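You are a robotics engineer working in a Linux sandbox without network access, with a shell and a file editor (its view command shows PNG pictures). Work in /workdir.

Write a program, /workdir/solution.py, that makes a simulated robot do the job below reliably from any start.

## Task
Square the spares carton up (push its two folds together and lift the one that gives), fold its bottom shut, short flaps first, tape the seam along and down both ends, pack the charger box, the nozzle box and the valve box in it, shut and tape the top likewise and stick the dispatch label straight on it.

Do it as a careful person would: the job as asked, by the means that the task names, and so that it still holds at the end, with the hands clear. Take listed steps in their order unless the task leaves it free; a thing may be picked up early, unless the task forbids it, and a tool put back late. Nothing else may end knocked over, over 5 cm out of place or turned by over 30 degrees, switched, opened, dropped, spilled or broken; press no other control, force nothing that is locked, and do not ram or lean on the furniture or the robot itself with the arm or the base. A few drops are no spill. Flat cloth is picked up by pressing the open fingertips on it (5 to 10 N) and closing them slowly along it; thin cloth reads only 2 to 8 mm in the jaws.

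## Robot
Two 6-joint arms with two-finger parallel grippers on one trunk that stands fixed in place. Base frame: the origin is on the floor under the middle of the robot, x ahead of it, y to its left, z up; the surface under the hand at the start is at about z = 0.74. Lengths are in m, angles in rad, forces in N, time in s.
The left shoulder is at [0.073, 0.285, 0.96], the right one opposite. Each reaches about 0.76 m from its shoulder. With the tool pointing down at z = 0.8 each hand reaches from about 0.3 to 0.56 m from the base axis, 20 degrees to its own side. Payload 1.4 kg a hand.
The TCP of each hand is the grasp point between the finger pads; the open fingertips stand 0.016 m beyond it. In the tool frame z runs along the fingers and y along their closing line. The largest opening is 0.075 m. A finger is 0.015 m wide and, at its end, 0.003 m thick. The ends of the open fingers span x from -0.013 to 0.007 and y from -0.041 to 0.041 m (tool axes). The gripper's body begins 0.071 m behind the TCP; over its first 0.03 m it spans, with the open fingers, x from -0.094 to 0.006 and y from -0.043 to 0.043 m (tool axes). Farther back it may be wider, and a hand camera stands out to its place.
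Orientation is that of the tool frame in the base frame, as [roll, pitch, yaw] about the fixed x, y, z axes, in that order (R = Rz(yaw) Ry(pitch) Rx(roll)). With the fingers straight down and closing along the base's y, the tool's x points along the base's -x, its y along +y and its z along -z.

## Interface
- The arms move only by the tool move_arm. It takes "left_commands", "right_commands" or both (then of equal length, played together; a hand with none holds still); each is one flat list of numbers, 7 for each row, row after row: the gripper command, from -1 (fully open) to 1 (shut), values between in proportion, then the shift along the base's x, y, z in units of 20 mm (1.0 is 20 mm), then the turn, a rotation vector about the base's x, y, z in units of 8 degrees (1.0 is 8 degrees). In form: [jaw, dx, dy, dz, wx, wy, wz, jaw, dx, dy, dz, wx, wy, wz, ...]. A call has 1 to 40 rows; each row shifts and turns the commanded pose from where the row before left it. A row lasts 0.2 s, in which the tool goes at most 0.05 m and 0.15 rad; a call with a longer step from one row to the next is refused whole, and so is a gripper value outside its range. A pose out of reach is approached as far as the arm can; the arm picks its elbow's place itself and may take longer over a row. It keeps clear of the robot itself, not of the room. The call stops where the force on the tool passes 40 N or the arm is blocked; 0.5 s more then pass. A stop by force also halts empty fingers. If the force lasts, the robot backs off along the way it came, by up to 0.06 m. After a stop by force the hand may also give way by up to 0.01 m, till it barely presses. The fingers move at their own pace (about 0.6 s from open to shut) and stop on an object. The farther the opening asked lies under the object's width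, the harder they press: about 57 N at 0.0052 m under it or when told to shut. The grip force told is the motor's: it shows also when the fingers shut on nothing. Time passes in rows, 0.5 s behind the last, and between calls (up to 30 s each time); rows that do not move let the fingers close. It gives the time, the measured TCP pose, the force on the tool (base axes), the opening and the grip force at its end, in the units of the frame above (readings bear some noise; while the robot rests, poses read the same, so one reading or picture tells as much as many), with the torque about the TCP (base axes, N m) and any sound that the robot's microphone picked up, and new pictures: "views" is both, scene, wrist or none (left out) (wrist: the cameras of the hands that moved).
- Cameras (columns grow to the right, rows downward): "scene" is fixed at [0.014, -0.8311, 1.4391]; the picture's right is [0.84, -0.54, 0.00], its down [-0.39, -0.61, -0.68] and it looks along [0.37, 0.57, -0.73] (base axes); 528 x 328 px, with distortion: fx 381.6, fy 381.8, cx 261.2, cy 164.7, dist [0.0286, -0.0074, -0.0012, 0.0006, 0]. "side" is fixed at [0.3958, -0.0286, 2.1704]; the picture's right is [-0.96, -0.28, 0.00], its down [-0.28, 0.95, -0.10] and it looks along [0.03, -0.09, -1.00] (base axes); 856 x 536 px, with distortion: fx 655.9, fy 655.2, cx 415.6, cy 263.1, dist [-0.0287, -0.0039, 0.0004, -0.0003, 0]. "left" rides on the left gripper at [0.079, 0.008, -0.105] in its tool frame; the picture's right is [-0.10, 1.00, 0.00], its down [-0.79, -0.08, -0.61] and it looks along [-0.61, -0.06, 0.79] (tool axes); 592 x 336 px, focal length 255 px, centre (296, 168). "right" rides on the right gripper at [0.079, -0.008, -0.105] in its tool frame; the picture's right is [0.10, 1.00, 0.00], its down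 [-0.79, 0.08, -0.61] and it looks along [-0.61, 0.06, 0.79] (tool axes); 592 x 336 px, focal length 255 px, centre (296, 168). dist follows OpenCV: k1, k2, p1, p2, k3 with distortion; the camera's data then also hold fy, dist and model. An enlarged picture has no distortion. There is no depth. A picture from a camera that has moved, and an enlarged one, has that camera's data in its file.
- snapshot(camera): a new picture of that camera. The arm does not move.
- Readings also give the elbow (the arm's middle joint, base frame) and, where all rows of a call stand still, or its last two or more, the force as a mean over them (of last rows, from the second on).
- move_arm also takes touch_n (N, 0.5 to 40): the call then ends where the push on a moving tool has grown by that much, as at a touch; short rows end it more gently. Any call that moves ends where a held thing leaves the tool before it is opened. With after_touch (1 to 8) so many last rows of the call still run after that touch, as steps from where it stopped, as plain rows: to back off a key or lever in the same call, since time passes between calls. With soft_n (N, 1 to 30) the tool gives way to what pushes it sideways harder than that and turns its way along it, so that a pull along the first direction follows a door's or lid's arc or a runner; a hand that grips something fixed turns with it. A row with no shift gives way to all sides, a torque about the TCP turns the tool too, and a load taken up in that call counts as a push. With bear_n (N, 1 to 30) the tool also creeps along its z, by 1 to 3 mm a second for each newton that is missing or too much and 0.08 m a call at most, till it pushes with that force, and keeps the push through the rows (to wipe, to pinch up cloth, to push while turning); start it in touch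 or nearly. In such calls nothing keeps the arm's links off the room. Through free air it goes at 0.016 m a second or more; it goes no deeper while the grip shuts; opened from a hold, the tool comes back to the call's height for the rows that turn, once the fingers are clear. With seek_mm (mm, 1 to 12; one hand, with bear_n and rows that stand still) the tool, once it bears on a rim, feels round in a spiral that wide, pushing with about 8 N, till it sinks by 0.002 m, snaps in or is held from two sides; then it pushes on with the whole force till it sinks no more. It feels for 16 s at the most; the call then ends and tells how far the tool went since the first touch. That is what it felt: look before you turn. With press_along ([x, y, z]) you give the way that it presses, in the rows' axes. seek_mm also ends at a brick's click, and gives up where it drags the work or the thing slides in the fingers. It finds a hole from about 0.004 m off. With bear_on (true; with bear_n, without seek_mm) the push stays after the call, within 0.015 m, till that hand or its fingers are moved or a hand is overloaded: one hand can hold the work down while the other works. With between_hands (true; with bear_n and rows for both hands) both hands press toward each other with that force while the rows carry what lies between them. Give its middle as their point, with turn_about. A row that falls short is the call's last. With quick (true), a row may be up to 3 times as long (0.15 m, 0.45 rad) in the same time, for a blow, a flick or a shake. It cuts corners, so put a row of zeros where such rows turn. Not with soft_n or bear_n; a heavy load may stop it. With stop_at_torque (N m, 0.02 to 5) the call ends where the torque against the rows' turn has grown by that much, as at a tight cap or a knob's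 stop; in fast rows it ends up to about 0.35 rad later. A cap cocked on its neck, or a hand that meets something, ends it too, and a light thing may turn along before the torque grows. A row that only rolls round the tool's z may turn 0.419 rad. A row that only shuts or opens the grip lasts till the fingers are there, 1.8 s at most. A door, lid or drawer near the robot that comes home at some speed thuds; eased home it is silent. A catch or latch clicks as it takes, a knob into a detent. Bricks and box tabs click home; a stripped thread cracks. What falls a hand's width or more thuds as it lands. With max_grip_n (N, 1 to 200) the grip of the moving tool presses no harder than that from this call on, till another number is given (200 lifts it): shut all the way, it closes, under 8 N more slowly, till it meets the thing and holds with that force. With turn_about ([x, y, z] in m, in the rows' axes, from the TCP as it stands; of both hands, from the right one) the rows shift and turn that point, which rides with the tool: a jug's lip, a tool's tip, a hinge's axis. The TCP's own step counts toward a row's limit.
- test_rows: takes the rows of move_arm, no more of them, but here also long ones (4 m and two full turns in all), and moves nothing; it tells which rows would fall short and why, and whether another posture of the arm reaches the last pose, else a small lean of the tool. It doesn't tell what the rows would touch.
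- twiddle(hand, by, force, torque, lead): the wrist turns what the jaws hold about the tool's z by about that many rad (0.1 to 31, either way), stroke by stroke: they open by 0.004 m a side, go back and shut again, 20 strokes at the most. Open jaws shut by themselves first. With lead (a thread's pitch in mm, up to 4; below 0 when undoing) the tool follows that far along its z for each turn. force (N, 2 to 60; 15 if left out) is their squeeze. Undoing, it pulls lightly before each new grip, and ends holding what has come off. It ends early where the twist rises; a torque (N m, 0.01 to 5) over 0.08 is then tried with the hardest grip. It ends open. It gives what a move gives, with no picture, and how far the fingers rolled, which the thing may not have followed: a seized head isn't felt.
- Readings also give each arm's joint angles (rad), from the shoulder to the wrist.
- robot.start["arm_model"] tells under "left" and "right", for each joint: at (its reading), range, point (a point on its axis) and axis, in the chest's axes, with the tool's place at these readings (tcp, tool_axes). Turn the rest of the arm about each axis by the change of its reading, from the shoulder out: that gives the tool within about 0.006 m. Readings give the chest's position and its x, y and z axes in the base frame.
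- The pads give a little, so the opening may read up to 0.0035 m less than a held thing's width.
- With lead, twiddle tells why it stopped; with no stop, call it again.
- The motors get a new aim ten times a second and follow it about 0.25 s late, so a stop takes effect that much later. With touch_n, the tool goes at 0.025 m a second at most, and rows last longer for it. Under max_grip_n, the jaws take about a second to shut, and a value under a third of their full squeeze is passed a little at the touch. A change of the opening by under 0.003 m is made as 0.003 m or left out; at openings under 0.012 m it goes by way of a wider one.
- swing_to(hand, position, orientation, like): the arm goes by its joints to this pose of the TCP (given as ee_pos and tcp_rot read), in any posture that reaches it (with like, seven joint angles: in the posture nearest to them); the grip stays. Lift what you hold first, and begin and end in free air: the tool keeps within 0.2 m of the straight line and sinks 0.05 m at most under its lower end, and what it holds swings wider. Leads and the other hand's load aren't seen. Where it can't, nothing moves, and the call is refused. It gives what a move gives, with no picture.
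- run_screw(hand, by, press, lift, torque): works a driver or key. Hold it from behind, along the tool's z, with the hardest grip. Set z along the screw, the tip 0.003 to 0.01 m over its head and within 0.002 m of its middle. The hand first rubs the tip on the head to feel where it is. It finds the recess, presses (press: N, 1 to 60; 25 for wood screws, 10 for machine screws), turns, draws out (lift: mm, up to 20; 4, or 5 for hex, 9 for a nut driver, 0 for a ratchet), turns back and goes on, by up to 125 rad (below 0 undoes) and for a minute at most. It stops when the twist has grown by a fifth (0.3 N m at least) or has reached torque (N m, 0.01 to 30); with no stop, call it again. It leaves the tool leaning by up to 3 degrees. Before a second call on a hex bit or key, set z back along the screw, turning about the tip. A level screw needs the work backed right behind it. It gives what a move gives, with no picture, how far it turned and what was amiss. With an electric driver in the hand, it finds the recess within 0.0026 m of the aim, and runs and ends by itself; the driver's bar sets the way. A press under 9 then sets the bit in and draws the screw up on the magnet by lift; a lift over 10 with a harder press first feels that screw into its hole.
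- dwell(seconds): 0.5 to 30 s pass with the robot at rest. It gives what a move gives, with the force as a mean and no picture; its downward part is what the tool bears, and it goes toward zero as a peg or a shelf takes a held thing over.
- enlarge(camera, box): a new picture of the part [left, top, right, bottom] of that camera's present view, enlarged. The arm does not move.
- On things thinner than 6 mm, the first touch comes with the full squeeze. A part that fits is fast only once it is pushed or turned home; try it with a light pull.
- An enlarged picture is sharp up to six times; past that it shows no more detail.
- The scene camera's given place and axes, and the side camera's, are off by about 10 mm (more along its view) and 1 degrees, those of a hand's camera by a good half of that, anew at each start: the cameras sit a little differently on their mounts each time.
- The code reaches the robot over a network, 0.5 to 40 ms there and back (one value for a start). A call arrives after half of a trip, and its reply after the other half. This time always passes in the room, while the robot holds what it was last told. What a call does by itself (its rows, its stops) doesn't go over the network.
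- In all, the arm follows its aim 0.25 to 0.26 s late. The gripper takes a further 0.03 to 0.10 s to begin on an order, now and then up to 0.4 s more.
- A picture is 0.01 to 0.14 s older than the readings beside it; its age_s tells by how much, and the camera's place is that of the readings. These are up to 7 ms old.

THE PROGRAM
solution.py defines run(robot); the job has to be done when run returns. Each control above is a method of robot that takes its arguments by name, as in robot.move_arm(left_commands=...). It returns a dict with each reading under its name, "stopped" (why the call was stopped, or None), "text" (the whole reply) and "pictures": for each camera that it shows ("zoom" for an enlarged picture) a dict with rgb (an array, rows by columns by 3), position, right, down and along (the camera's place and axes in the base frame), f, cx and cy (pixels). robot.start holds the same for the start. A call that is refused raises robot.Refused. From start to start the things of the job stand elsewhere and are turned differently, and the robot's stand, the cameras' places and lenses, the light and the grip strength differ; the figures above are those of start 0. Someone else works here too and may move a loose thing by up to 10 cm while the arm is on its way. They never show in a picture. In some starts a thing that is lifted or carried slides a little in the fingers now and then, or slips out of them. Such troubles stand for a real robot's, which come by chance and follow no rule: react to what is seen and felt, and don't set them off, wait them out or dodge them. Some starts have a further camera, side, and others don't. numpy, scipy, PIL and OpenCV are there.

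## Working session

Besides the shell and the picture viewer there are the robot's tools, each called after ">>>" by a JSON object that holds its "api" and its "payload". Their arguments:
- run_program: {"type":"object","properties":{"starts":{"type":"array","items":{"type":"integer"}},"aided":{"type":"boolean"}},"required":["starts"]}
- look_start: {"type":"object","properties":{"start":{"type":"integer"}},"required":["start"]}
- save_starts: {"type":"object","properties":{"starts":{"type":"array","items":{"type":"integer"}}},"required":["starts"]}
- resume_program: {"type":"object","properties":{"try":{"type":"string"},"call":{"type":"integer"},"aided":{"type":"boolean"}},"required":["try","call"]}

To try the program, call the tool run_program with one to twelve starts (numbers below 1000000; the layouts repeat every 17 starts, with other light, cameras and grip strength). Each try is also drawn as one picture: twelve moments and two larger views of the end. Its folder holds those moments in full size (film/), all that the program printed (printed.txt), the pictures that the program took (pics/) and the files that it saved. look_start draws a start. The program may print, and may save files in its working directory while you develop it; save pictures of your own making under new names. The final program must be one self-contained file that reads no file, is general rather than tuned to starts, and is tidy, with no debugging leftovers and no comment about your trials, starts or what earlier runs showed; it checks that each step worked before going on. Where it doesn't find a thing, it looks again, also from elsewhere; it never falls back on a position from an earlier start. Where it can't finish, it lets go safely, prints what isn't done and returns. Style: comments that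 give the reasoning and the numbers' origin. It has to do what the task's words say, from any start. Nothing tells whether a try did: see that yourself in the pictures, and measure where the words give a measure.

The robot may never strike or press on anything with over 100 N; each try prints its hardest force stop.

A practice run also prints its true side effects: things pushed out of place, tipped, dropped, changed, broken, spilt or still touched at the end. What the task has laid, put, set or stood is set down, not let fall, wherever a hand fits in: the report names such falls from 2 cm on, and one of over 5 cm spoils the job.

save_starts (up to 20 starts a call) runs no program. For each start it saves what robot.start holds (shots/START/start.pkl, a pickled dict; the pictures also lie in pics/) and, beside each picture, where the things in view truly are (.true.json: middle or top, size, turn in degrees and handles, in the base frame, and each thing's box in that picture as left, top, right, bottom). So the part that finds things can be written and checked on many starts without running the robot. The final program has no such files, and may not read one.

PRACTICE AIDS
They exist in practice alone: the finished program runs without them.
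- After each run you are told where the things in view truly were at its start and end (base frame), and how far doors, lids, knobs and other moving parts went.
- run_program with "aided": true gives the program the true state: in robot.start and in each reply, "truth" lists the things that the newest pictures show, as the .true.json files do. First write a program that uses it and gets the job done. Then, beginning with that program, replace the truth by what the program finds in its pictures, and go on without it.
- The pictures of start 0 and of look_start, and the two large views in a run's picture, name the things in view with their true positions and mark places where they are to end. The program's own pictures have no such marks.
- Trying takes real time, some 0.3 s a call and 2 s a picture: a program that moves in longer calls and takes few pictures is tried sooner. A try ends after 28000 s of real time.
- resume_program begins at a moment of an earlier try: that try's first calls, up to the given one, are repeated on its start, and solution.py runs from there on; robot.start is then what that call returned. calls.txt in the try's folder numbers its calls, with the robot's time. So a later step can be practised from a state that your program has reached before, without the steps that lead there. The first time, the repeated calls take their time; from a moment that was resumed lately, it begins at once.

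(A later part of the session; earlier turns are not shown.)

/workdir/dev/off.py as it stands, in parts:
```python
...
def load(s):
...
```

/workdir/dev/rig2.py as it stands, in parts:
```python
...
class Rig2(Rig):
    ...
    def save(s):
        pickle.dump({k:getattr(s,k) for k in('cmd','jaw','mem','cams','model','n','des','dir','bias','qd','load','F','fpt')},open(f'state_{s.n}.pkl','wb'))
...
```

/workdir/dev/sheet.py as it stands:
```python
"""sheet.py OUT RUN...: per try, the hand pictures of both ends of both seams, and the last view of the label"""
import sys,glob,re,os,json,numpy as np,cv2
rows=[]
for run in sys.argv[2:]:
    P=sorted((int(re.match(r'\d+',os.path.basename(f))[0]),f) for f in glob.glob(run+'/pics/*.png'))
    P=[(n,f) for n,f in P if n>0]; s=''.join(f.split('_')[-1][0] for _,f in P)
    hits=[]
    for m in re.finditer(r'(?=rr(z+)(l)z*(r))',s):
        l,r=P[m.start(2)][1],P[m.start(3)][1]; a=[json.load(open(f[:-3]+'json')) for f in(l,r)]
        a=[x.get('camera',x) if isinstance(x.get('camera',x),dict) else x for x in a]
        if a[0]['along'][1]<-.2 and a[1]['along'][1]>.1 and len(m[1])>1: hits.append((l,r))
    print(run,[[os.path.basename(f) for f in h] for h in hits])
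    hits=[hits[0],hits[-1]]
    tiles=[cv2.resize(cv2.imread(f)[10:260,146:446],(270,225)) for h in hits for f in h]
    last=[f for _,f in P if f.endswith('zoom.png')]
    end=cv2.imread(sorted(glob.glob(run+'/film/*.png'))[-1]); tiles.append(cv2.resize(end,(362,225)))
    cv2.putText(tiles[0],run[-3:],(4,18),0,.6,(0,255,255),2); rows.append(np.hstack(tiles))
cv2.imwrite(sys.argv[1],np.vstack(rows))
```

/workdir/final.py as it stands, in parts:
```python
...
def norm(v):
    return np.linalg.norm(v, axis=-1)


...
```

View /workdir/runs/101_start114/film.png

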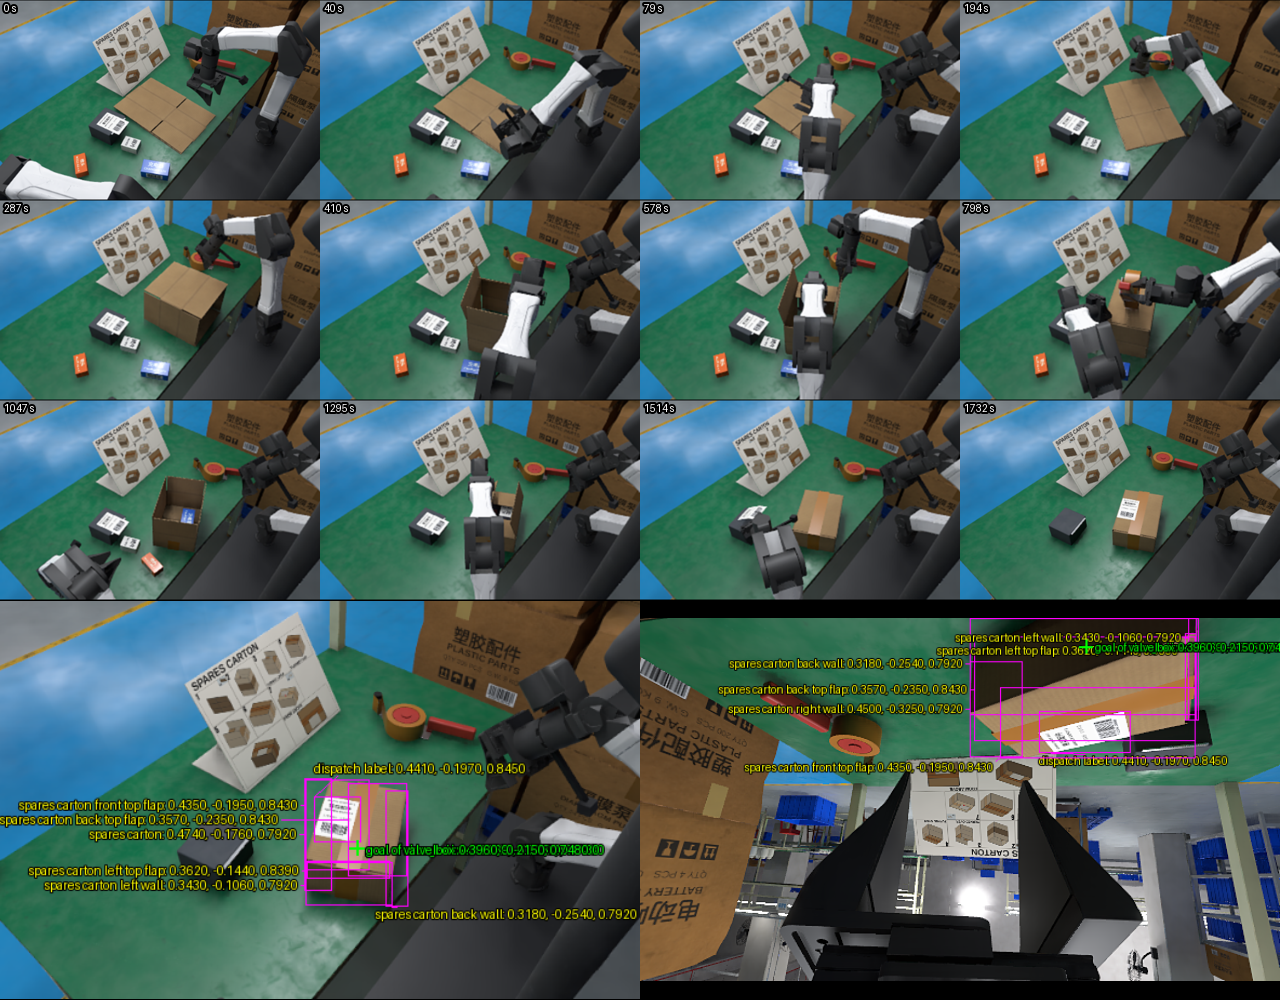

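```bash
cd /workdir; md5sum solution.py; ls -la /tmp/s1.png /tmp/s2.png; ls runs | tail -20; ls runs/101_start114 runs/101_start114/film
```

```text
1e182e1505b2084cfc4660ecb619f2fa  solution.py
-rw-r--r-- 1 agent agent 1961866 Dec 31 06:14 /tmp/s1.png
-rw-r--r-- 1 agent agent 1902407 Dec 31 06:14 /tmp/s2.png
098_start40
098_start46
098_start48
099_start18
100_start101
100_start102
100_start103
100_start104
100_start105
100_start106
100_start107
100_start108
101_start109
101_start110
101_start111
101_start112
101_start113
101_start114
101_start115
101_start116
runs/101_start114:
calls.txt
film
film.png
pics
printed.txt
solution.py

runs/101_start114/film:
00_0s.png
01_40s.png
02_79s.png
03_194s.png
04_287s.png
05_410s.png
06_578s.png
07_798s.png
08_1047s.png
09_1295s.png
10_1514s.png
11_1732s.png
```

View /tmp/s1.png

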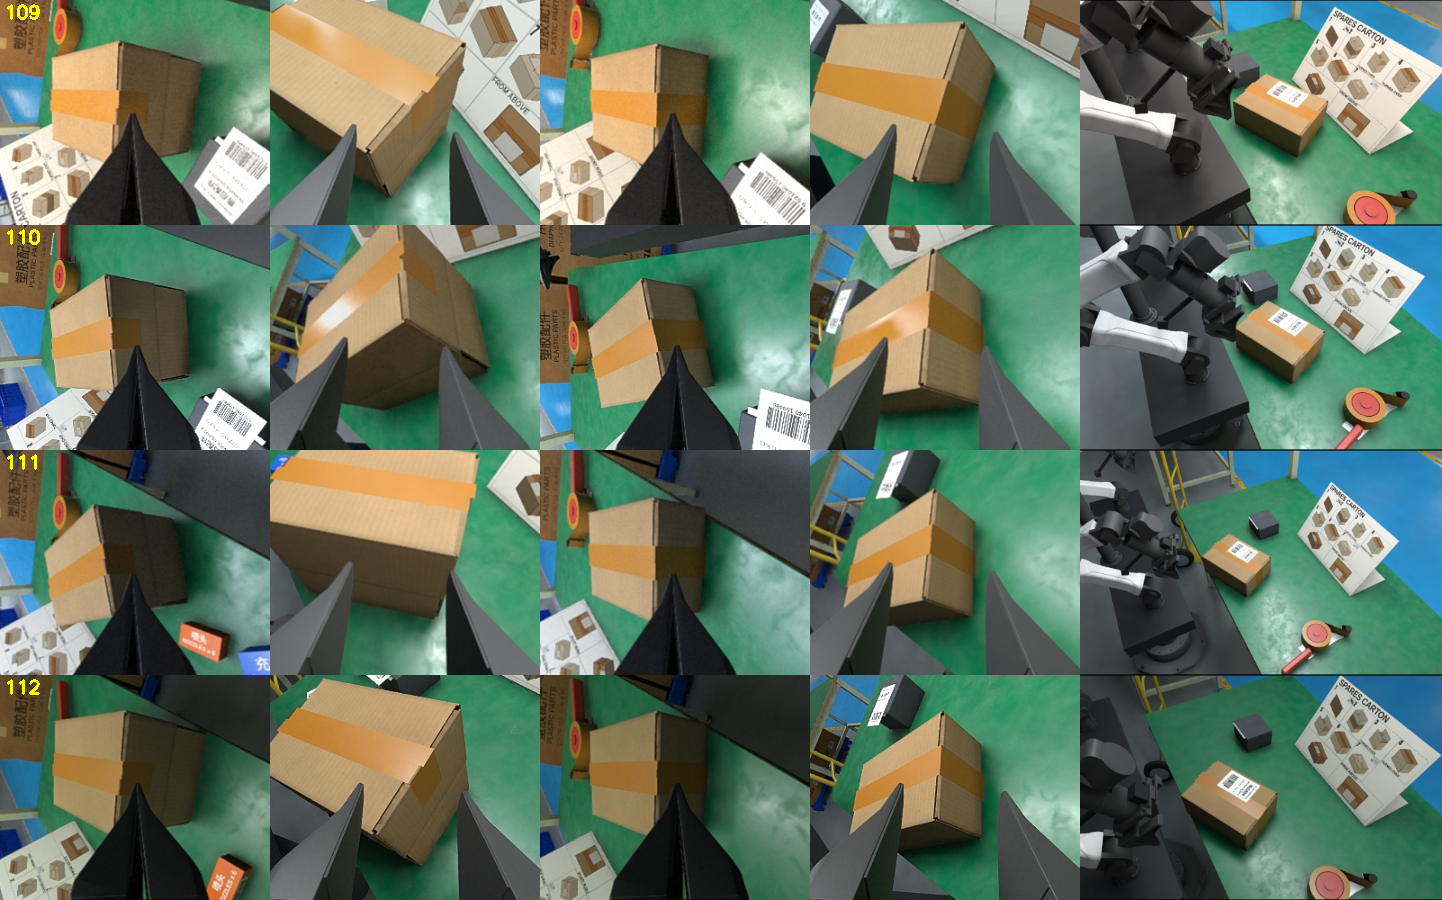

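View /tmp/s2.png

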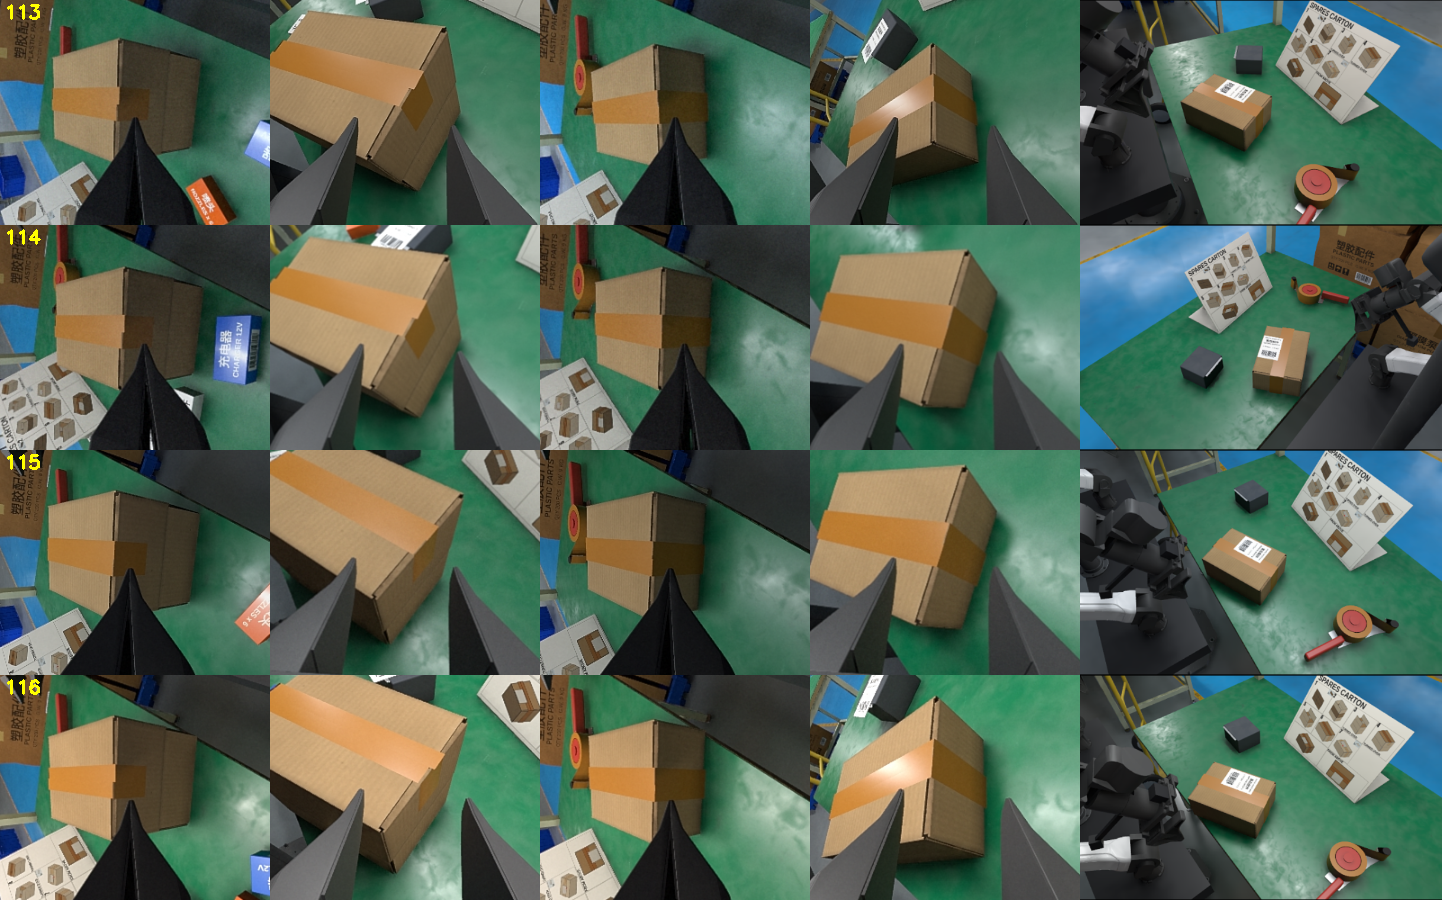

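```bash
cd /workdir; cat runs/101_start114/printed.txt | tail -30; ls runs/101_start114/pics | head -8; ls runs/101_start114/pics | tail -24; tail -30 runs/101_start114/calls.txt | cut -c1-200; grep -n "def tidy_gun" -A75 solution.py
```

```text
Not done: put the tape gun back
000_left.json
000_left.png
000_right.json
000_right.png
000_scene.json
000_scene.png
000_side.json
000_side.png
981_zoom.json
981_zoom.png
982_zoom.json
982_zoom.png
984_left.json
984_left.png
985_zoom.json
985_zoom.png
986_zoom.json
986_zoom.png
988_right.json
988_right.png
991_left.json
991_left.png
993_left.json
993_left.png
995_left.json
995_left.png
996_zoom.json
996_zoom.png
997_zoom.json
997_zoom.png
999_left.json
999_left.png
1098 1699.6 s snapshot
1099 1702.0 s move_arm
1100 1702.0 s snapshot
1101 1702.0 s enlarge
1102 1702.0 s enlarge
1103 1703.9 s move_arm
1104 1704.0 s snapshot
1105 1706.5 s move_arm
1106 1706.5 s snapshot
1107 1706.5 s enlarge
1108 1706.6 s enlarge
1109 1710.8 s move_arm
1110 1710.8 s snapshot
1111 1710.8 s enlarge
1112 1710.8 s enlarge
1113 1712.4 s move_arm
1114 1713.1 s move_arm
1115 1714.2 s move_arm
1116 1716.0 s move_arm
1117 1717.1 s move_arm
1118 1717.8 s move_arm
1119 1719.3 s move_arm
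1120 1720.7 s move_arm
1121 1723.6 s move_arm
1122 1723.6 s snapshot
1123 1725.9 s move_arm
1124 1725.9 s snapshot
1125 1726.0 s enlarge
1126 1726.0 s enlarge
1127 1731.8 s move_arm
2158:    def tidy_gun(self):
2159-        """Slide the gun back to where it belongs."""
2160-        self.refresh("gun")
2161-        self.keep_home()
2162-        off = apart(self.things["gun"], self.gun_home)
2163-        self.gun_tidy = norm(off[:2]) < 0.02 and abs(off[2]) < 10
2164-        if not self.gun_tidy:
2165-            self.shift_gun(self.gun_home)
2166-
2167-    def take_gun(self):
2168-        self.grip_gun(TAPING)
2169-        self.taken = "gun", "right", self.things.pop("gun"), None
2170-        self.carry_gun(TAPING)
2171-        self.rig.move(speed=0.06, right=self.arms["right"].here().shifted(Z * 0.07))
2172-        self.check_gun()
2173-
2174-    def see_gun(self):
2175-        self.carry_gun(self.see_held("right", self.grasp, gun_parts))
2176-
2177-    def check_gun(self):
2178-        """The wrist has 15 degrees to spare for a gun that has turned in the jaws; beyond that it has to be taken anew."""
2179-        self.see_gun()
2180-        if norm(self.grasp["turned"]) > np.radians(15) or norm(self.grasp["slid"]) > 0.025:
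2181-            raise Trouble("the gun has slipped in the jaws")
2182-
2183-    def return_gun(self):
2184-        origin, axes = lying_gun(self.taken[2])
2185-        self.travel("right", holding(self.grasp, origin + Z * 0.07, axes))
2186-        self.see_gun()
2187-        self.rig.move(speed=0.06, right=holding(self.grasp, origin + Z * 0.012, axes))
2188-        self.rig.trim("right")
2189-        self.rig.move(speed=0.03, right=holding(self.grasp, origin - Z * 0.003, axes))
2190-        self.leave_gun(self.taken[2])
2191-
2192-    def steady(self, push):
2193-        """The left hand's push on the top against the roller's. The empty carton slides at 1.3 N and pivots about a fingertip that stands
2194-        beside the seam; it holds best if that fingertip takes most of the roller's push and leans toward the seam, which spreads the load."""
2195-        left, sideways = self.arms["left"], push * vec(1, 1, 0)
2196-        aside = self.carton.w * ((left.tip() - self.carton.top) @ self.carton.w)
2197-        return left.bearable(-0.8 * sideways - 4 * norm(sideways) * aside - Z * (10 if self.packed else 10 + 0.8 * norm(sideways)))
2198-
2199-    def roll(self, stations):
2200-        """Take the roller through stations, while the left hand steadies the carton.
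2201-        Where the roller begins to press, it shows how far the face lies from where it was thought; the later stations allow for that.
2202-        Friction and the tape's pull hold the roller back, so its aim is moved on by as much as it stays behind."""
2203-        (left, right), lead, strayed = self.arms.values(), np.zeros(3), 0
2204-        for station in stations:
2205-            way, known = self.station(*station), self.felt_off
2206-            free = np.array([d for d, force in zip((self.carton.u, Z), station[3:]) if not force])
2207-            doubt = 0.002 if norm(right.push) > 5 else 0.012        # a face that gives way later on is the carton sliding
2208-            lead = lead @ free.T @ free
2209-            for _ in range(4):
2210-                self.rig.move(speed=0.04, swivel=20, right=Way(way.p + self.felt_off + lead, way.R, 0, right.bearable(way.push)),
2211-                              left=left.here(push=self.steady(way.push)))
2212-                miss = right.miss() + lead
2213-                face = unit(way.push) * (miss @ unit(way.push)) if norm(way.push) > 5 else np.zeros(3)
2214-                off = self.felt_off + face - known
2215-                self.felt_off = known + off / max(norm(off) / doubt, 1)
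2216-                if max(norm(free @ miss), norm(face)) < 0.004:
2217-                    break
2218-                lead = np.clip(lead - 0.7 * miss @ free.T @ free, -0.025, 0.025)
2219-            strayed = (strayed + 1) * (norm(miss) > 0.025)          # a roller that drops over the edge is back at the next station
2220-            if strayed > 1 or norm(left.miss()) > 0.03 or not right.holds():
2221-                raise Trouble("the roller is off its way")
2222-
2223-    def feel_top(self):
2224-        """The height of the top for the laden hand, by a touch with the roller beside the seam."""
2225-        right, way = self.arms["right"], self.station(-0.095, 0.012, 0, 0, 0).shifted(-0.06 * self.carton.w)
2226-        self.travel("right", way.shifted(Z * 0.04))
2227-        self.check_gun()
2228-        way = self.station(-0.095, 0.012, 0, 0, 0).shifted(-0.06 * self.carton.w)
2229-        self.rig.move(speed=0.05, right=[way, Way(way.p, way.R, 0, -5 * Z)], wait=0.2)
2230-        self.felt_off = Z * np.clip(right.miss()[2], -0.015, 0.015)
2231-        self.rig.move(right=[way, way.shifted(Z * 0.04)])
2232-
2233-    def anchor(self, ways):
```

```bash
cd /workdir; python - <<'E'
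from PIL import Image
a=Image.open('runs/101_start114/film/00_0s.png'); b=Image.open('runs/101_start114/film/11_1732s.png')
print(a.size,b.size)
W,H=a.size
im=Image.new('RGB',(W*2,H)); im.paste(a,(0,0)); im.paste(b,(W,0)); im.save('/tmp/g114.png')
E
```

```text
(640, 400) (640, 400)
```

View /tmp/g114.png

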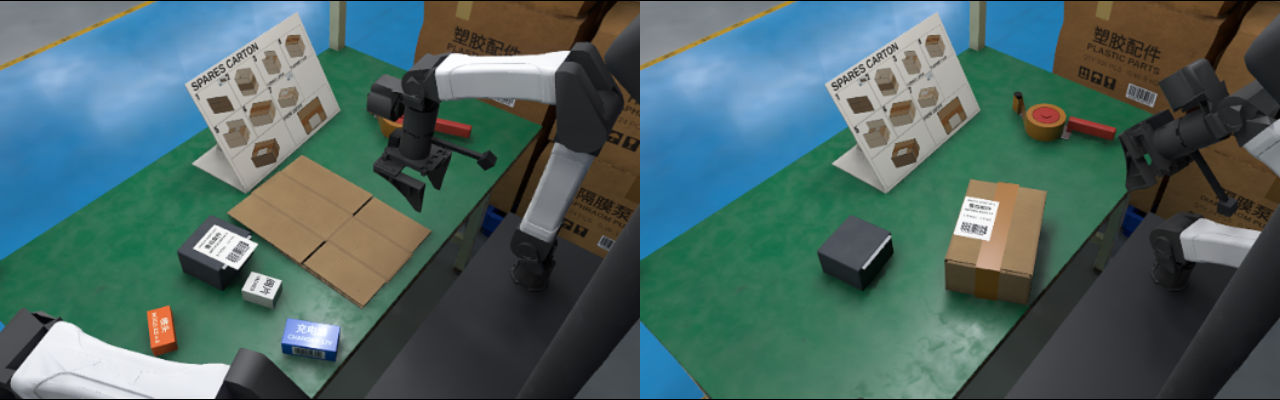

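```bash
cd /workdir; ls runs/101_start114/pics | grep png | sort -t_ -k1 -n | tail -30 | tr '\n' ' '; echo; cat runs/101_start114/pics/1125_zoom.json; echo; cat runs/101_start114/pics/1126_zoom.json; echo; cat runs/101_start114/pics/000_side.json; echo; cat runs/101_start114/pics/000_scene.json; echo; grep -n "gun_tidy\|gun_home\|put the tape gun back" solution.py; sed -n 2085,2157p solution.py
```

```text
1117_zoom.png 1119_right.png 1120_zoom.png 1121_zoom.png 1131_right.png 1133_right.png 1134_zoom.png 1135_zoom.png 1138_right.png 1140_right.png 1141_zoom.png 1142_zoom.png 1144_right.png 1145_zoom.png 1146_zoom.png 1156_right.png 1158_right.png 1159_zoom.png 1160_zoom.png 1162_right.png 1164_right.png 1165_zoom.png 1166_zoom.png 1168_right.png 1169_zoom.png 1170_zoom.png 1180_right.png 1182_right.png 1183_zoom.png 1184_zoom.png 


{"position": [0.7418, -0.2294, 1.8733], "right": [0.3708, 0.9287, 0.0], "down": [0.9167, -0.366, -0.1606], "along": [-0.1492, 0.0596, -0.987], "f": 708.6, "cx": 415.6, "cy": 263.1, "fy": 707.8, "dist": [-0.0287, -0.0039, 0.0004, -0.0003, 0], "model": "radial", "age_s": 0.119}
{"position": [-0.0032, 0.41, 1.6774], "right": [-0.7696, -0.6386, 0.0], "down": [-0.4639, 0.5591, -0.6872], "along": [0.4388, -0.5289, -0.7265], "f": 434.4, "cx": 261.2, "cy": 164.7, "fy": 434.6, "dist": [0.0286, -0.0074, -0.0012, 0.0006, 0], "model": "radial", "age_s": 0.081}
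1074:        self.gun_home = self.gun_left = None
2087:        self.gun_home, self.gun_left = moved(self.gun_home or now, apart(self.gun_left or now, now)), now
2156:                self.shift_gun(goal if ease > 0 or not self.gun_home else self.gun_home)
2162:        off = apart(self.things["gun"], self.gun_home)
2163:        self.gun_tidy = norm(off[:2]) < 0.02 and abs(off[2]) < 10
2164:        if not self.gun_tidy:
2165:            self.shift_gun(self.gun_home)
2970:        self.gun_tidy = not self.gun_home
2971:        self.work(lambda: None if self.gun_tidy else (self.tidy_gun,))
2977:                "stick the label on straight": self.rubbed and angle is not None and abs(angle) < 5, "put the tape gun back": self.gun_tidy}
        """The gun belongs where it lay before the robot touched it; if someone else has moved it since, that place moves along."""
        now = self.things["gun"]
        self.gun_home, self.gun_left = moved(self.gun_home or now, apart(self.gun_left or now, now)), now

    def grip_gun(self, grasp):
        def way(distance):
            return holding(grasp, *lying_gun(self.things["gun"]), 0.06).back(distance)

        self.travel("right", way(0.07))
        self.glance("gun", "right")
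        self.keep_home()
        self.gun_left = None
        self.rig.move(speed=0.06, right=way(0.03))
        self.rig.trim("right")
        self.rig.move(speed=0.05, right=way(0))
        if not 0.017 < self.rig.grip("right", 0) < 0.027:
            raise Trouble("the gun's handle was missed")

    def leave_gun(self, values):
        arm = self.arms["right"]
        arm.let_go()
        self.things["gun"], self.taken = values, None
        self.rig.move(right=arm.here())
        self.rig.grip("right", 0.06)
        self.rig.move(right=arm.here().back(0.07))
        self.refresh("gun")
        self.keep_home()

    def shift_gun(self, goal):
        """Slide the gun over the table to another place, or as far toward it as one grasp allows."""
        def toward(share):
            return dict(self.things["gun"], **moved(self.things["gun"], share * apart(self.things["gun"], goal)))

        flipped = self.things["gun"].get("rest") == FLIPPED     # then the fingers have to pass 18 mm behind the plate
        over = turn(X, 180 * flipped)
        grasps = [(cost, new_grasp(at + over @ Z * 0.002, over @ tool)) for cost, at, tool in SHIFTING
                  if not flipped or at[0] - PLATE[0, 2] * tool[0, 2] / tool[2, 2] < PLATE[0, 0] - 0.018]
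        (grasp, share), ease = self.choose(lambda grasp, share: min(self.gun_ease(grasp, toward(part)) for part in (0, share / 2, share)),
                                           [(cost + 2.5 * (1 - share), grasp, share) for cost, grasp in grasps for share in (1, 0.6, 0.35)])
        self.require(ease, "shift the gun")
        self.grip_gun(grasp)
        self.rig.move(speed=0.06, swivel=20, right=[holding(grasp, *lying_gun(toward(part * share))) for part in (0.33, 0.67, 1)])
        self.leave_gun(toward(share))

    def gun_place(self, sideways):
        """The nearest place, by one of these steps to the left, from which the gun can be taken for taping; and how well."""
        def score(goal):
            sweep = [b.corners() for f in (0.5, 1) for b in obstacle("gun", moved(first, f * apart(first, goal)))]
            return min(self.gun_ease(TAPING, goal), self.room(np.vstack(sweep), "gun") / 0.03, (self.on_table(vec(goal["x"], goal["y"])) - 0.1) / 0.05)

        first = self.things["gun"]
        (goal,), ease = self.choose(score, [(2 * np.hypot(dx, dy) + abs(twist) / 150, moved(first, (dx, dy, twist)))
                                            for dx in (0, -0.04, -0.08, -0.12) for dy in sideways for twist in range(-20, 61, 10)])
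        return goal, ease

    def clear_gun(self):
        """The gun goes to 0.66 m on the right: clear of the flat carton and a hand, and still well on the table."""
        step = -0.66 - self.things["gun"]["y"]
        if step < -0.03:
            self.shift_gun(self.gun_place([step])[0])
        return step < -0.03

    def ready_gun(self):
        """Where the wrist cannot roll or reach as far as the taping grip needs, the gun is first shifted on the table."""
        self.park("left")
        self.refresh("gun")
        for enough in (0.3, 0, -0.2, -0.4):
            if self.things["gun"].get("rest"):
                raise Trouble("the gun has fallen over")
            if self.gun_ease(TAPING, self.things["gun"]) < enough:
                goal, ease = self.gun_place((-0.04, 0, 0.04))
                self.shift_gun(goal if ease > 0 or not self.gun_home else self.gun_home)
cat: runs/101_start114/pics/1125_zoom.json: No such file or directory
cat: runs/101_start114/pics/1126_zoom.json: No such file or directory
```

```bash
cd /workdir; P=runs/101_start114/pics; cat $P/1183_zoom.json; echo; cat $P/1184_zoom.json; echo; sed -n 2935,2985p solution.py; python - <<'E'
import json, numpy as np, cv2
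from PIL import Image
P='runs/101_start114/pics/'
import glob,re
zs=sorted(glob.glob(P+'*_zoom.png'),key=lambda s:int(re.findall(r'(\d+)_zoom',s)[0]))
ims=[Image.open(z) for z in zs[-2:]]+[Image.open(P+'000_side.png')]
print([i.size for i in ims])
W=sum(i.size[0] for i in ims);H=max(i.size[1] for i in ims)
o=Image.new('RGB',(W,H));x=0
for i in ims:o.paste(i,(x,0));x+=i.size[0]
o.thumbnail((1800,900));o.save('/tmp/g114b.png')
E
```

```text
{"position": [-0.0032, 0.41, 1.6774], "right": [-0.7696, -0.6386, 0.0], "down": [-0.4639, 0.5591, -0.6872], "along": [0.4388, -0.5289, -0.7265], "f": 833.6, "cx": 127.5, "cy": 295.1, "age_s": 0.078}
{"position": [0.7418, -0.2294, 1.8733], "right": [0.3708, 0.9287, 0.0], "down": [0.9167, -0.366, -0.1606], "along": [-0.1492, 0.0596, -0.987], "f": 1057.9, "cx": 631.4, "cy": 122.6, "age_s": 0.079}
        if self.taped == 1 and len(self.packed) < len(BOXES):
            return self.pack_box, next(name for name in BOXES if name not in self.packed)
        if self.taped < 2:
            return self.seal if min(carton.values[name] for name in LONGS) > 42 else self.shut,
        if not self.stuck:
            return self.stick_label if self.label else self.take_label,
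        return None if self.rubbed else (self.rub_again,)

    def attempt(self, step, *arguments):
        """Whether a step went through. Whatever goes wrong in it, the hands must still be brought to safety."""
        try:
            step(*arguments)
        except Exception as trouble:
            print(f"{step.__name__}: {trouble}")
            return False
        return True

    def work(self, next_step):
        """Take steps till none is left. One that has been begun seven times will not work out any more."""
        begun = Counter()
        while step := next_step():
            key = step[0].__name__, *step[1:], self.taped
            begun[key] += 1
            if begun[key] > 6:
                return
            self.whim = 0.25 * (begun[key] > 1)
            if not self.attempt(*step):
                for recovery in (self.check_hold, self.get_clear, self.put_back, self.check_hold, self.take_stock):
                    self.attempt(recovery)

    def finish(self):
        """Check the label, put the gun straight and draw both hands back; gives what is not done."""
        angle = None
        with suppress(Trouble):
            angle = self.label_angle() if self.stuck else None
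        self.gun_tidy = not self.gun_home
        self.work(lambda: None if self.gun_tidy else (self.tidy_gun,))
        for hand in HANDS * 2:
            with suppress(Trouble):
                self.park(hand)
        done = {"square the carton up": "carton" in self.things and self.carton.shear > 70, "shut and tape its bottom": self.taped > 0,
                **{"pack the " + name: name in self.packed for name in BOXES}, "shut and tape its top": self.taped > 1,
                "stick the label on straight": self.rubbed and angle is not None and abs(angle) < 5, "put the tape gun back": self.gun_tidy}
        return [what for what, is_done in done.items() if not is_done]


def run(robot):
    job = Job(robot)
    job.work(job.next_step)
    left_over = job.finish()
    print("Not done: " + "; ".join(left_over) if left_over else "The carton is packed, taped and labelled.")
[(528, 328), (856, 537), (856, 536)]
```

View /tmp/g114b.png

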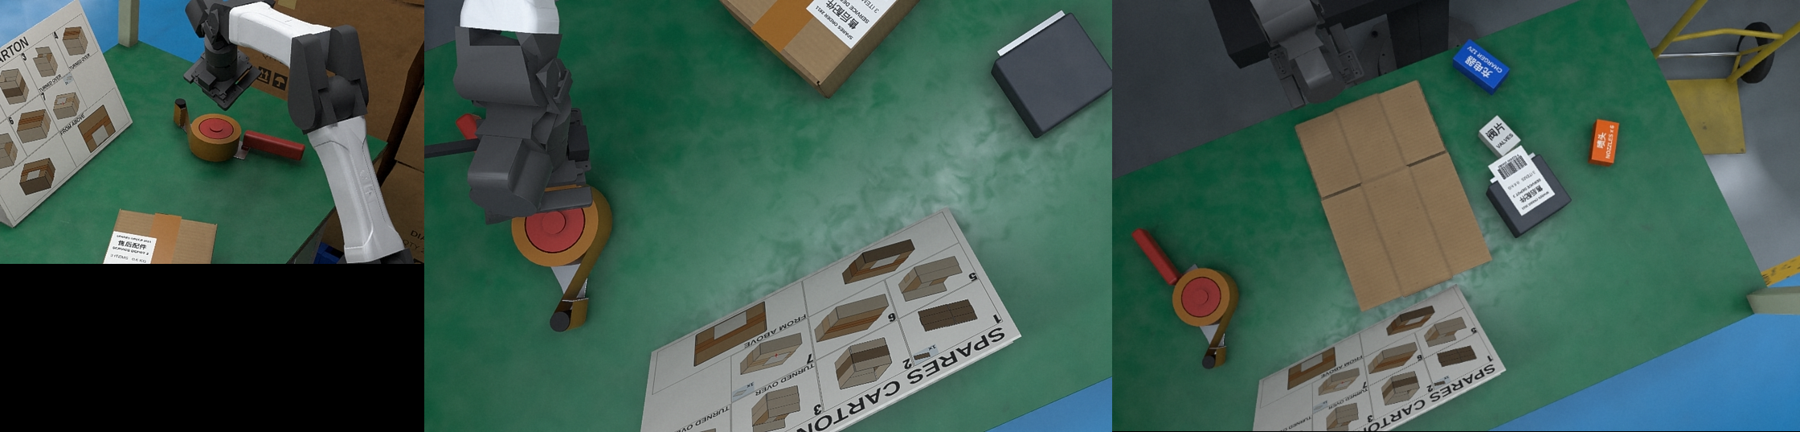

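```bash
cd /workdir; python - <<'E'
import json, numpy as np, cv2
from PIL import Image
P='runs/101_start114/pics/'
def ground(name,px,z):
    c=json.load(open(P+name+'.json'))
    K=np.array([[c['f'],0,c['cx']],[0,c.get('fy',c['f']),c['cy']],[0,0,1]])
    u=cv2.undistortPoints(np.array([[px]],float),K,np.array(c.get('dist',[0]*5),float))[0,0]
    d=np.array(c['along'])+u[0]*np.array(c['right'])+u[1]*np.array(c['down']); p=np.array(c['position'])
    return p+d*(z-p[2])/d[2]
s=856/688.
res=[]
for name,off,hub,roller in (('000_side',1112,(1198,298),(1209,362)),('1184_zoom',424,(553,227),(560,321))):
    h=ground(name,((hub[0]-off)*s,hub[1]*s),0.795); r=ground(name,((roller[0]-off)*s,roller[1]*s),0.795)
    a=np.degrees(np.arctan2(*(r-h)[1::-1])); print(name,h.round(3),r.round(3),round(a,1)); res.append((h,r,a))
print('hub moved',np.linalg.norm(res[0][0]-res[1][0]).round(3),'roller moved',np.linalg.norm(res[0][1]-res[1][1]).round(3),'turn',round(res[1][2]-res[0][2],1))
E
```

```text
000_side [ 0.559 -0.659  0.795] [ 0.679 -0.677  0.795] -8.2
1184_zoom [ 0.554 -0.666  0.795] [ 0.667 -0.692  0.795] -13.4
hub moved 0.008 roller moved 0.02 turn -5.2
```

>>> {"api": "run_program", "payload": {"starts": [117]}}

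```text
start 117: the program ran to its end; ended at 1435 s after 926 calls; force stops 0; side effects: none; picture: runs/102_start117/film.png
truly, at the start (base frame, m): spares carton middle [0.503, -0.178, 0.742], turned -77.0 degrees; charger box middle [0.349, 0.073, 0.76], turned -100.0 degrees; spares carton inside top [0.459, -0.188, 0.828], turned -77.0 degrees; nozzle box middle [0.549, 0.16, 0.756], turned 135.0 degrees; valve box middle [0.421, 0.191, 0.758], turned 83.0 degrees; dispatch label middle [0.661, 0.017, 0.815], turned -105.0 degrees; spares carton left bottom flap middle [0.407, -0.163, 0.749], turned to 0.0 degrees (shut 90.0, open 0.0); spares carton front bottom flap middle [0.411, -0.198, 0.742], turned to 0.0 degrees (shut 90.0, open 0.0); spares carton left wall middle [0.495, -0.143, 0.749], turned to 2.0 degrees (shut 90.0, open 0.0); spares carton back bottom flap middle [0.448, -0.364, 0.752], turned to 0.0 degrees (shut 90.0, open 0.0); spares carton left top flap middle [0.583, -0.124, 0.749], turned to 0.0 degrees (shut 90.0, open 0.0); spares carton front top flap middle [0.594, -0.157, 0.742], turned to 0.0 degrees (shut 90.0, open 0.0); spares carton right bottom flap middle [0.46, -0.398, 0.745], turned to -0.0 degrees (shut 90.0, open 0.0); spares carton back wall middle [0.54, -0.343, 0.752], turned to 178.0 degrees (shut 90.0, open 0.0); spares carton right wall middle [0.548, -0.378, 0.745], turned to 2.0 degrees (shut 90.0, open 0.0); spares carton back top flap middle [0.632, -0.323, 0.752], turned to 0.0 degrees (shut 90.0, open 0.0)
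truly, at the end (base frame, m): spares carton middle [0.503, -0.166, 0.792], turned -65.0 degrees; charger box middle [0.405, -0.244, 0.767], turned 114.0 degrees; spares carton inside top [0.424, -0.203, 0.748], turned -65.0 degrees; nozzle box middle [0.492, -0.24, 0.763], turned 122.0 degrees; valve box middle [0.413, -0.249, 0.805], turned 24.0 degrees; dispatch label middle [0.467, -0.185, 0.845], turned -155.0 degrees; spares carton back top flap middle [0.385, -0.223, 0.843], turned to 90.2 degrees (shut 90.0, open 0.0); spares carton back wall middle [0.346, -0.241, 0.792], turned to 90.8 degrees (shut 90.0, open 0.0); spares carton right top flap middle [0.457, -0.276, 0.839], turned to 90.0 degrees (shut 90.0, open 0.0); spares carton left top flap middle [0.392, -0.132, 0.835], turned to 95.4 degrees (shut 90.0, open 0.0); spares carton back bottom flap middle [0.385, -0.223, 0.742], turned to 90.0 degrees (shut 90.0, open 0.0); spares carton front top flap middle [0.464, -0.185, 0.843], turned to 90.2 degrees (shut 90.0, open 0.0); spares carton right wall middle [0.475, -0.315, 0.792], turned to 89.2 degrees (shut 90.0, open 0.0); spares carton left wall middle [0.373, -0.093, 0.792], turned to 89.2 degrees (shut 90.0, open 0.0); spares carton left bottom flap middle [0.392, -0.132, 0.745], turned to 89.7 degrees (shut 90.0, open 0.0); spares carton front bottom flap middle [0.464, -0.185, 0.742], turned to 90.0 degrees (shut 90.0, open 0.0)
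truly, parts that move: spares carton left bottom flap turns from 90 (shut) to 0 (open) degrees: 0 at the start, 0 to 158.7 on the way, 89.7 at the end; spares carton front bottom flap turns from 90 (shut) to 0 (open) degrees: 0 at the start, -5.1 to 90.3 on the way, 90 at the end; spares carton left wall turns from 90 (shut) to 0 (open) degrees: 2 at the start, 2 to 135 on the way, 89.2 at the end; spares carton back bottom flap turns from 90 (shut) to 0 (open) degrees: 0 at the start, -14.6 to 90.4 on the way, 90 at the end; spares carton left top flap turns from 90 (shut) to 0 (open) degrees: 0 at the start, 0 to 162.6 on the way, 95.4 at the end; spares carton front top flap turns from 90 (shut) to 0 (open) degrees: 0 at the start, -4 to 90.3 on the way, 90.2 at the end; spares carton right bottom flap turns from 90 (shut) to 0 (open) degrees: -0 at the start, -0 to 156.3 on the way, 89.7 at the end; spares carton back wall turns from 90 (shut) to 0 (open) degrees: 178 at the start, 45 to 178 on the way, 90.8 at the end
The carton is packed, taped and labelled.
```

```bash
cd /workdir; md5sum solution.py runs/102_start117/solution.py; cat runs/102_start117/printed.txt; python dev/sheet.py /tmp/s3.png runs/102_start117; for d in runs/100_start1* runs/101_start1* runs/102_start117; do echo "== $d"; cat $d/printed.txt; done
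```

```text
1e182e1505b2084cfc4660ecb619f2fa  solution.py
1e182e1505b2084cfc4660ecb619f2fa  runs/102_start117/solution.py
The carton is packed, taped and labelled.
runs/102_start117 [['481_left.png', '485_right.png'], ['899_left.png', '903_right.png']]
== runs/100_start101
The carton is packed, taped and labelled.
== runs/100_start102
The carton is packed, taped and labelled.
== runs/100_start103
square: the fold did not give
square: the fold did not give
shut: a flap is stuck
pack_box: a move was stopped: stopped in row 1 (right hand): the held thing left the tool; the commanded pose is now the measured one
The carton is packed, taped and labelled.
== runs/100_start104
The carton is packed, taped and labelled.
== runs/100_start105
The carton is packed, taped and labelled.
== runs/100_start106
pack_box: the valve box was moved
seal: the gun has slipped in the jaws
The carton is packed, taped and labelled.
== runs/100_start107
pack_box: the nozzle box was moved
The carton is packed, taped and labelled.
== runs/100_start108
The carton is packed, taped and labelled.
== runs/101_start109
The carton is packed, taped and labelled.
== runs/101_start110
pack_box: the nozzle box was not found
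The carton is packed, taped and labelled.
== runs/101_start111
The carton is packed, taped and labelled.
== runs/101_start112
The carton is packed, taped and labelled.
== runs/101_start113
pack_box: the carton is not where it was
The carton is packed, taped and labelled.
== runs/101_start114
Not done: put the tape gun back
== runs/101_start115
pack_box: the charger box was moved
pack_box: a move was stopped: stopped in row 1 (left hand): the held thing left the tool; the commanded pose is now the measured one
put_back: the left hand has lost its hold
The carton is packed, taped and labelled.
== runs/101_start116
shut: a flap is stuck
pack_box: the charger box was moved
The carton is packed, taped and labelled.
== runs/102_start117
The carton is packed, taped and labelled.
```

View /workdir/runs/102_start117/film.png

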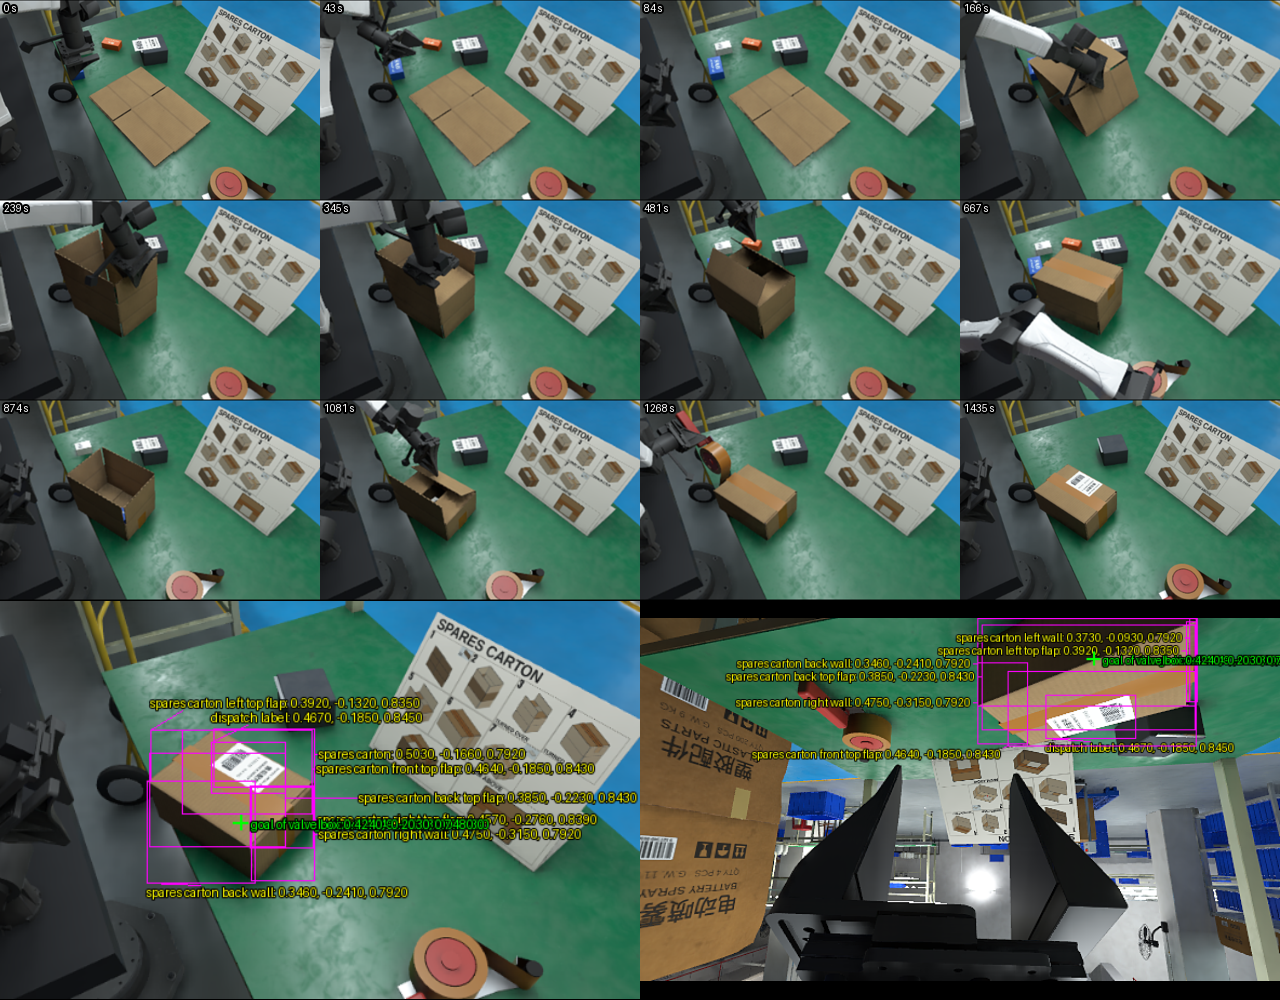

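View /tmp/s3.png

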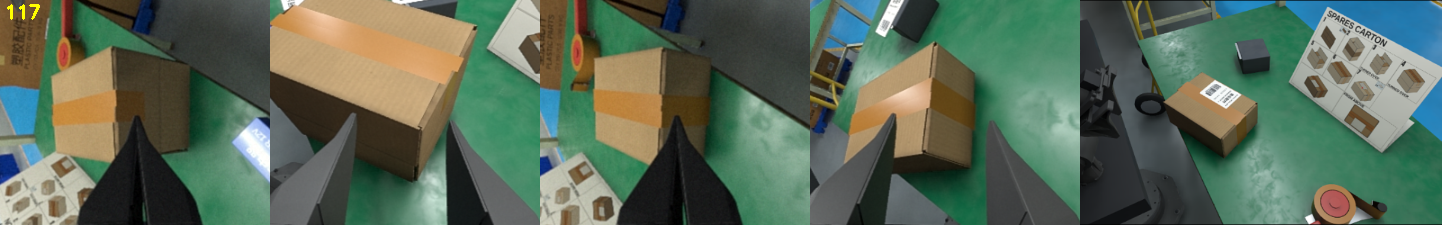

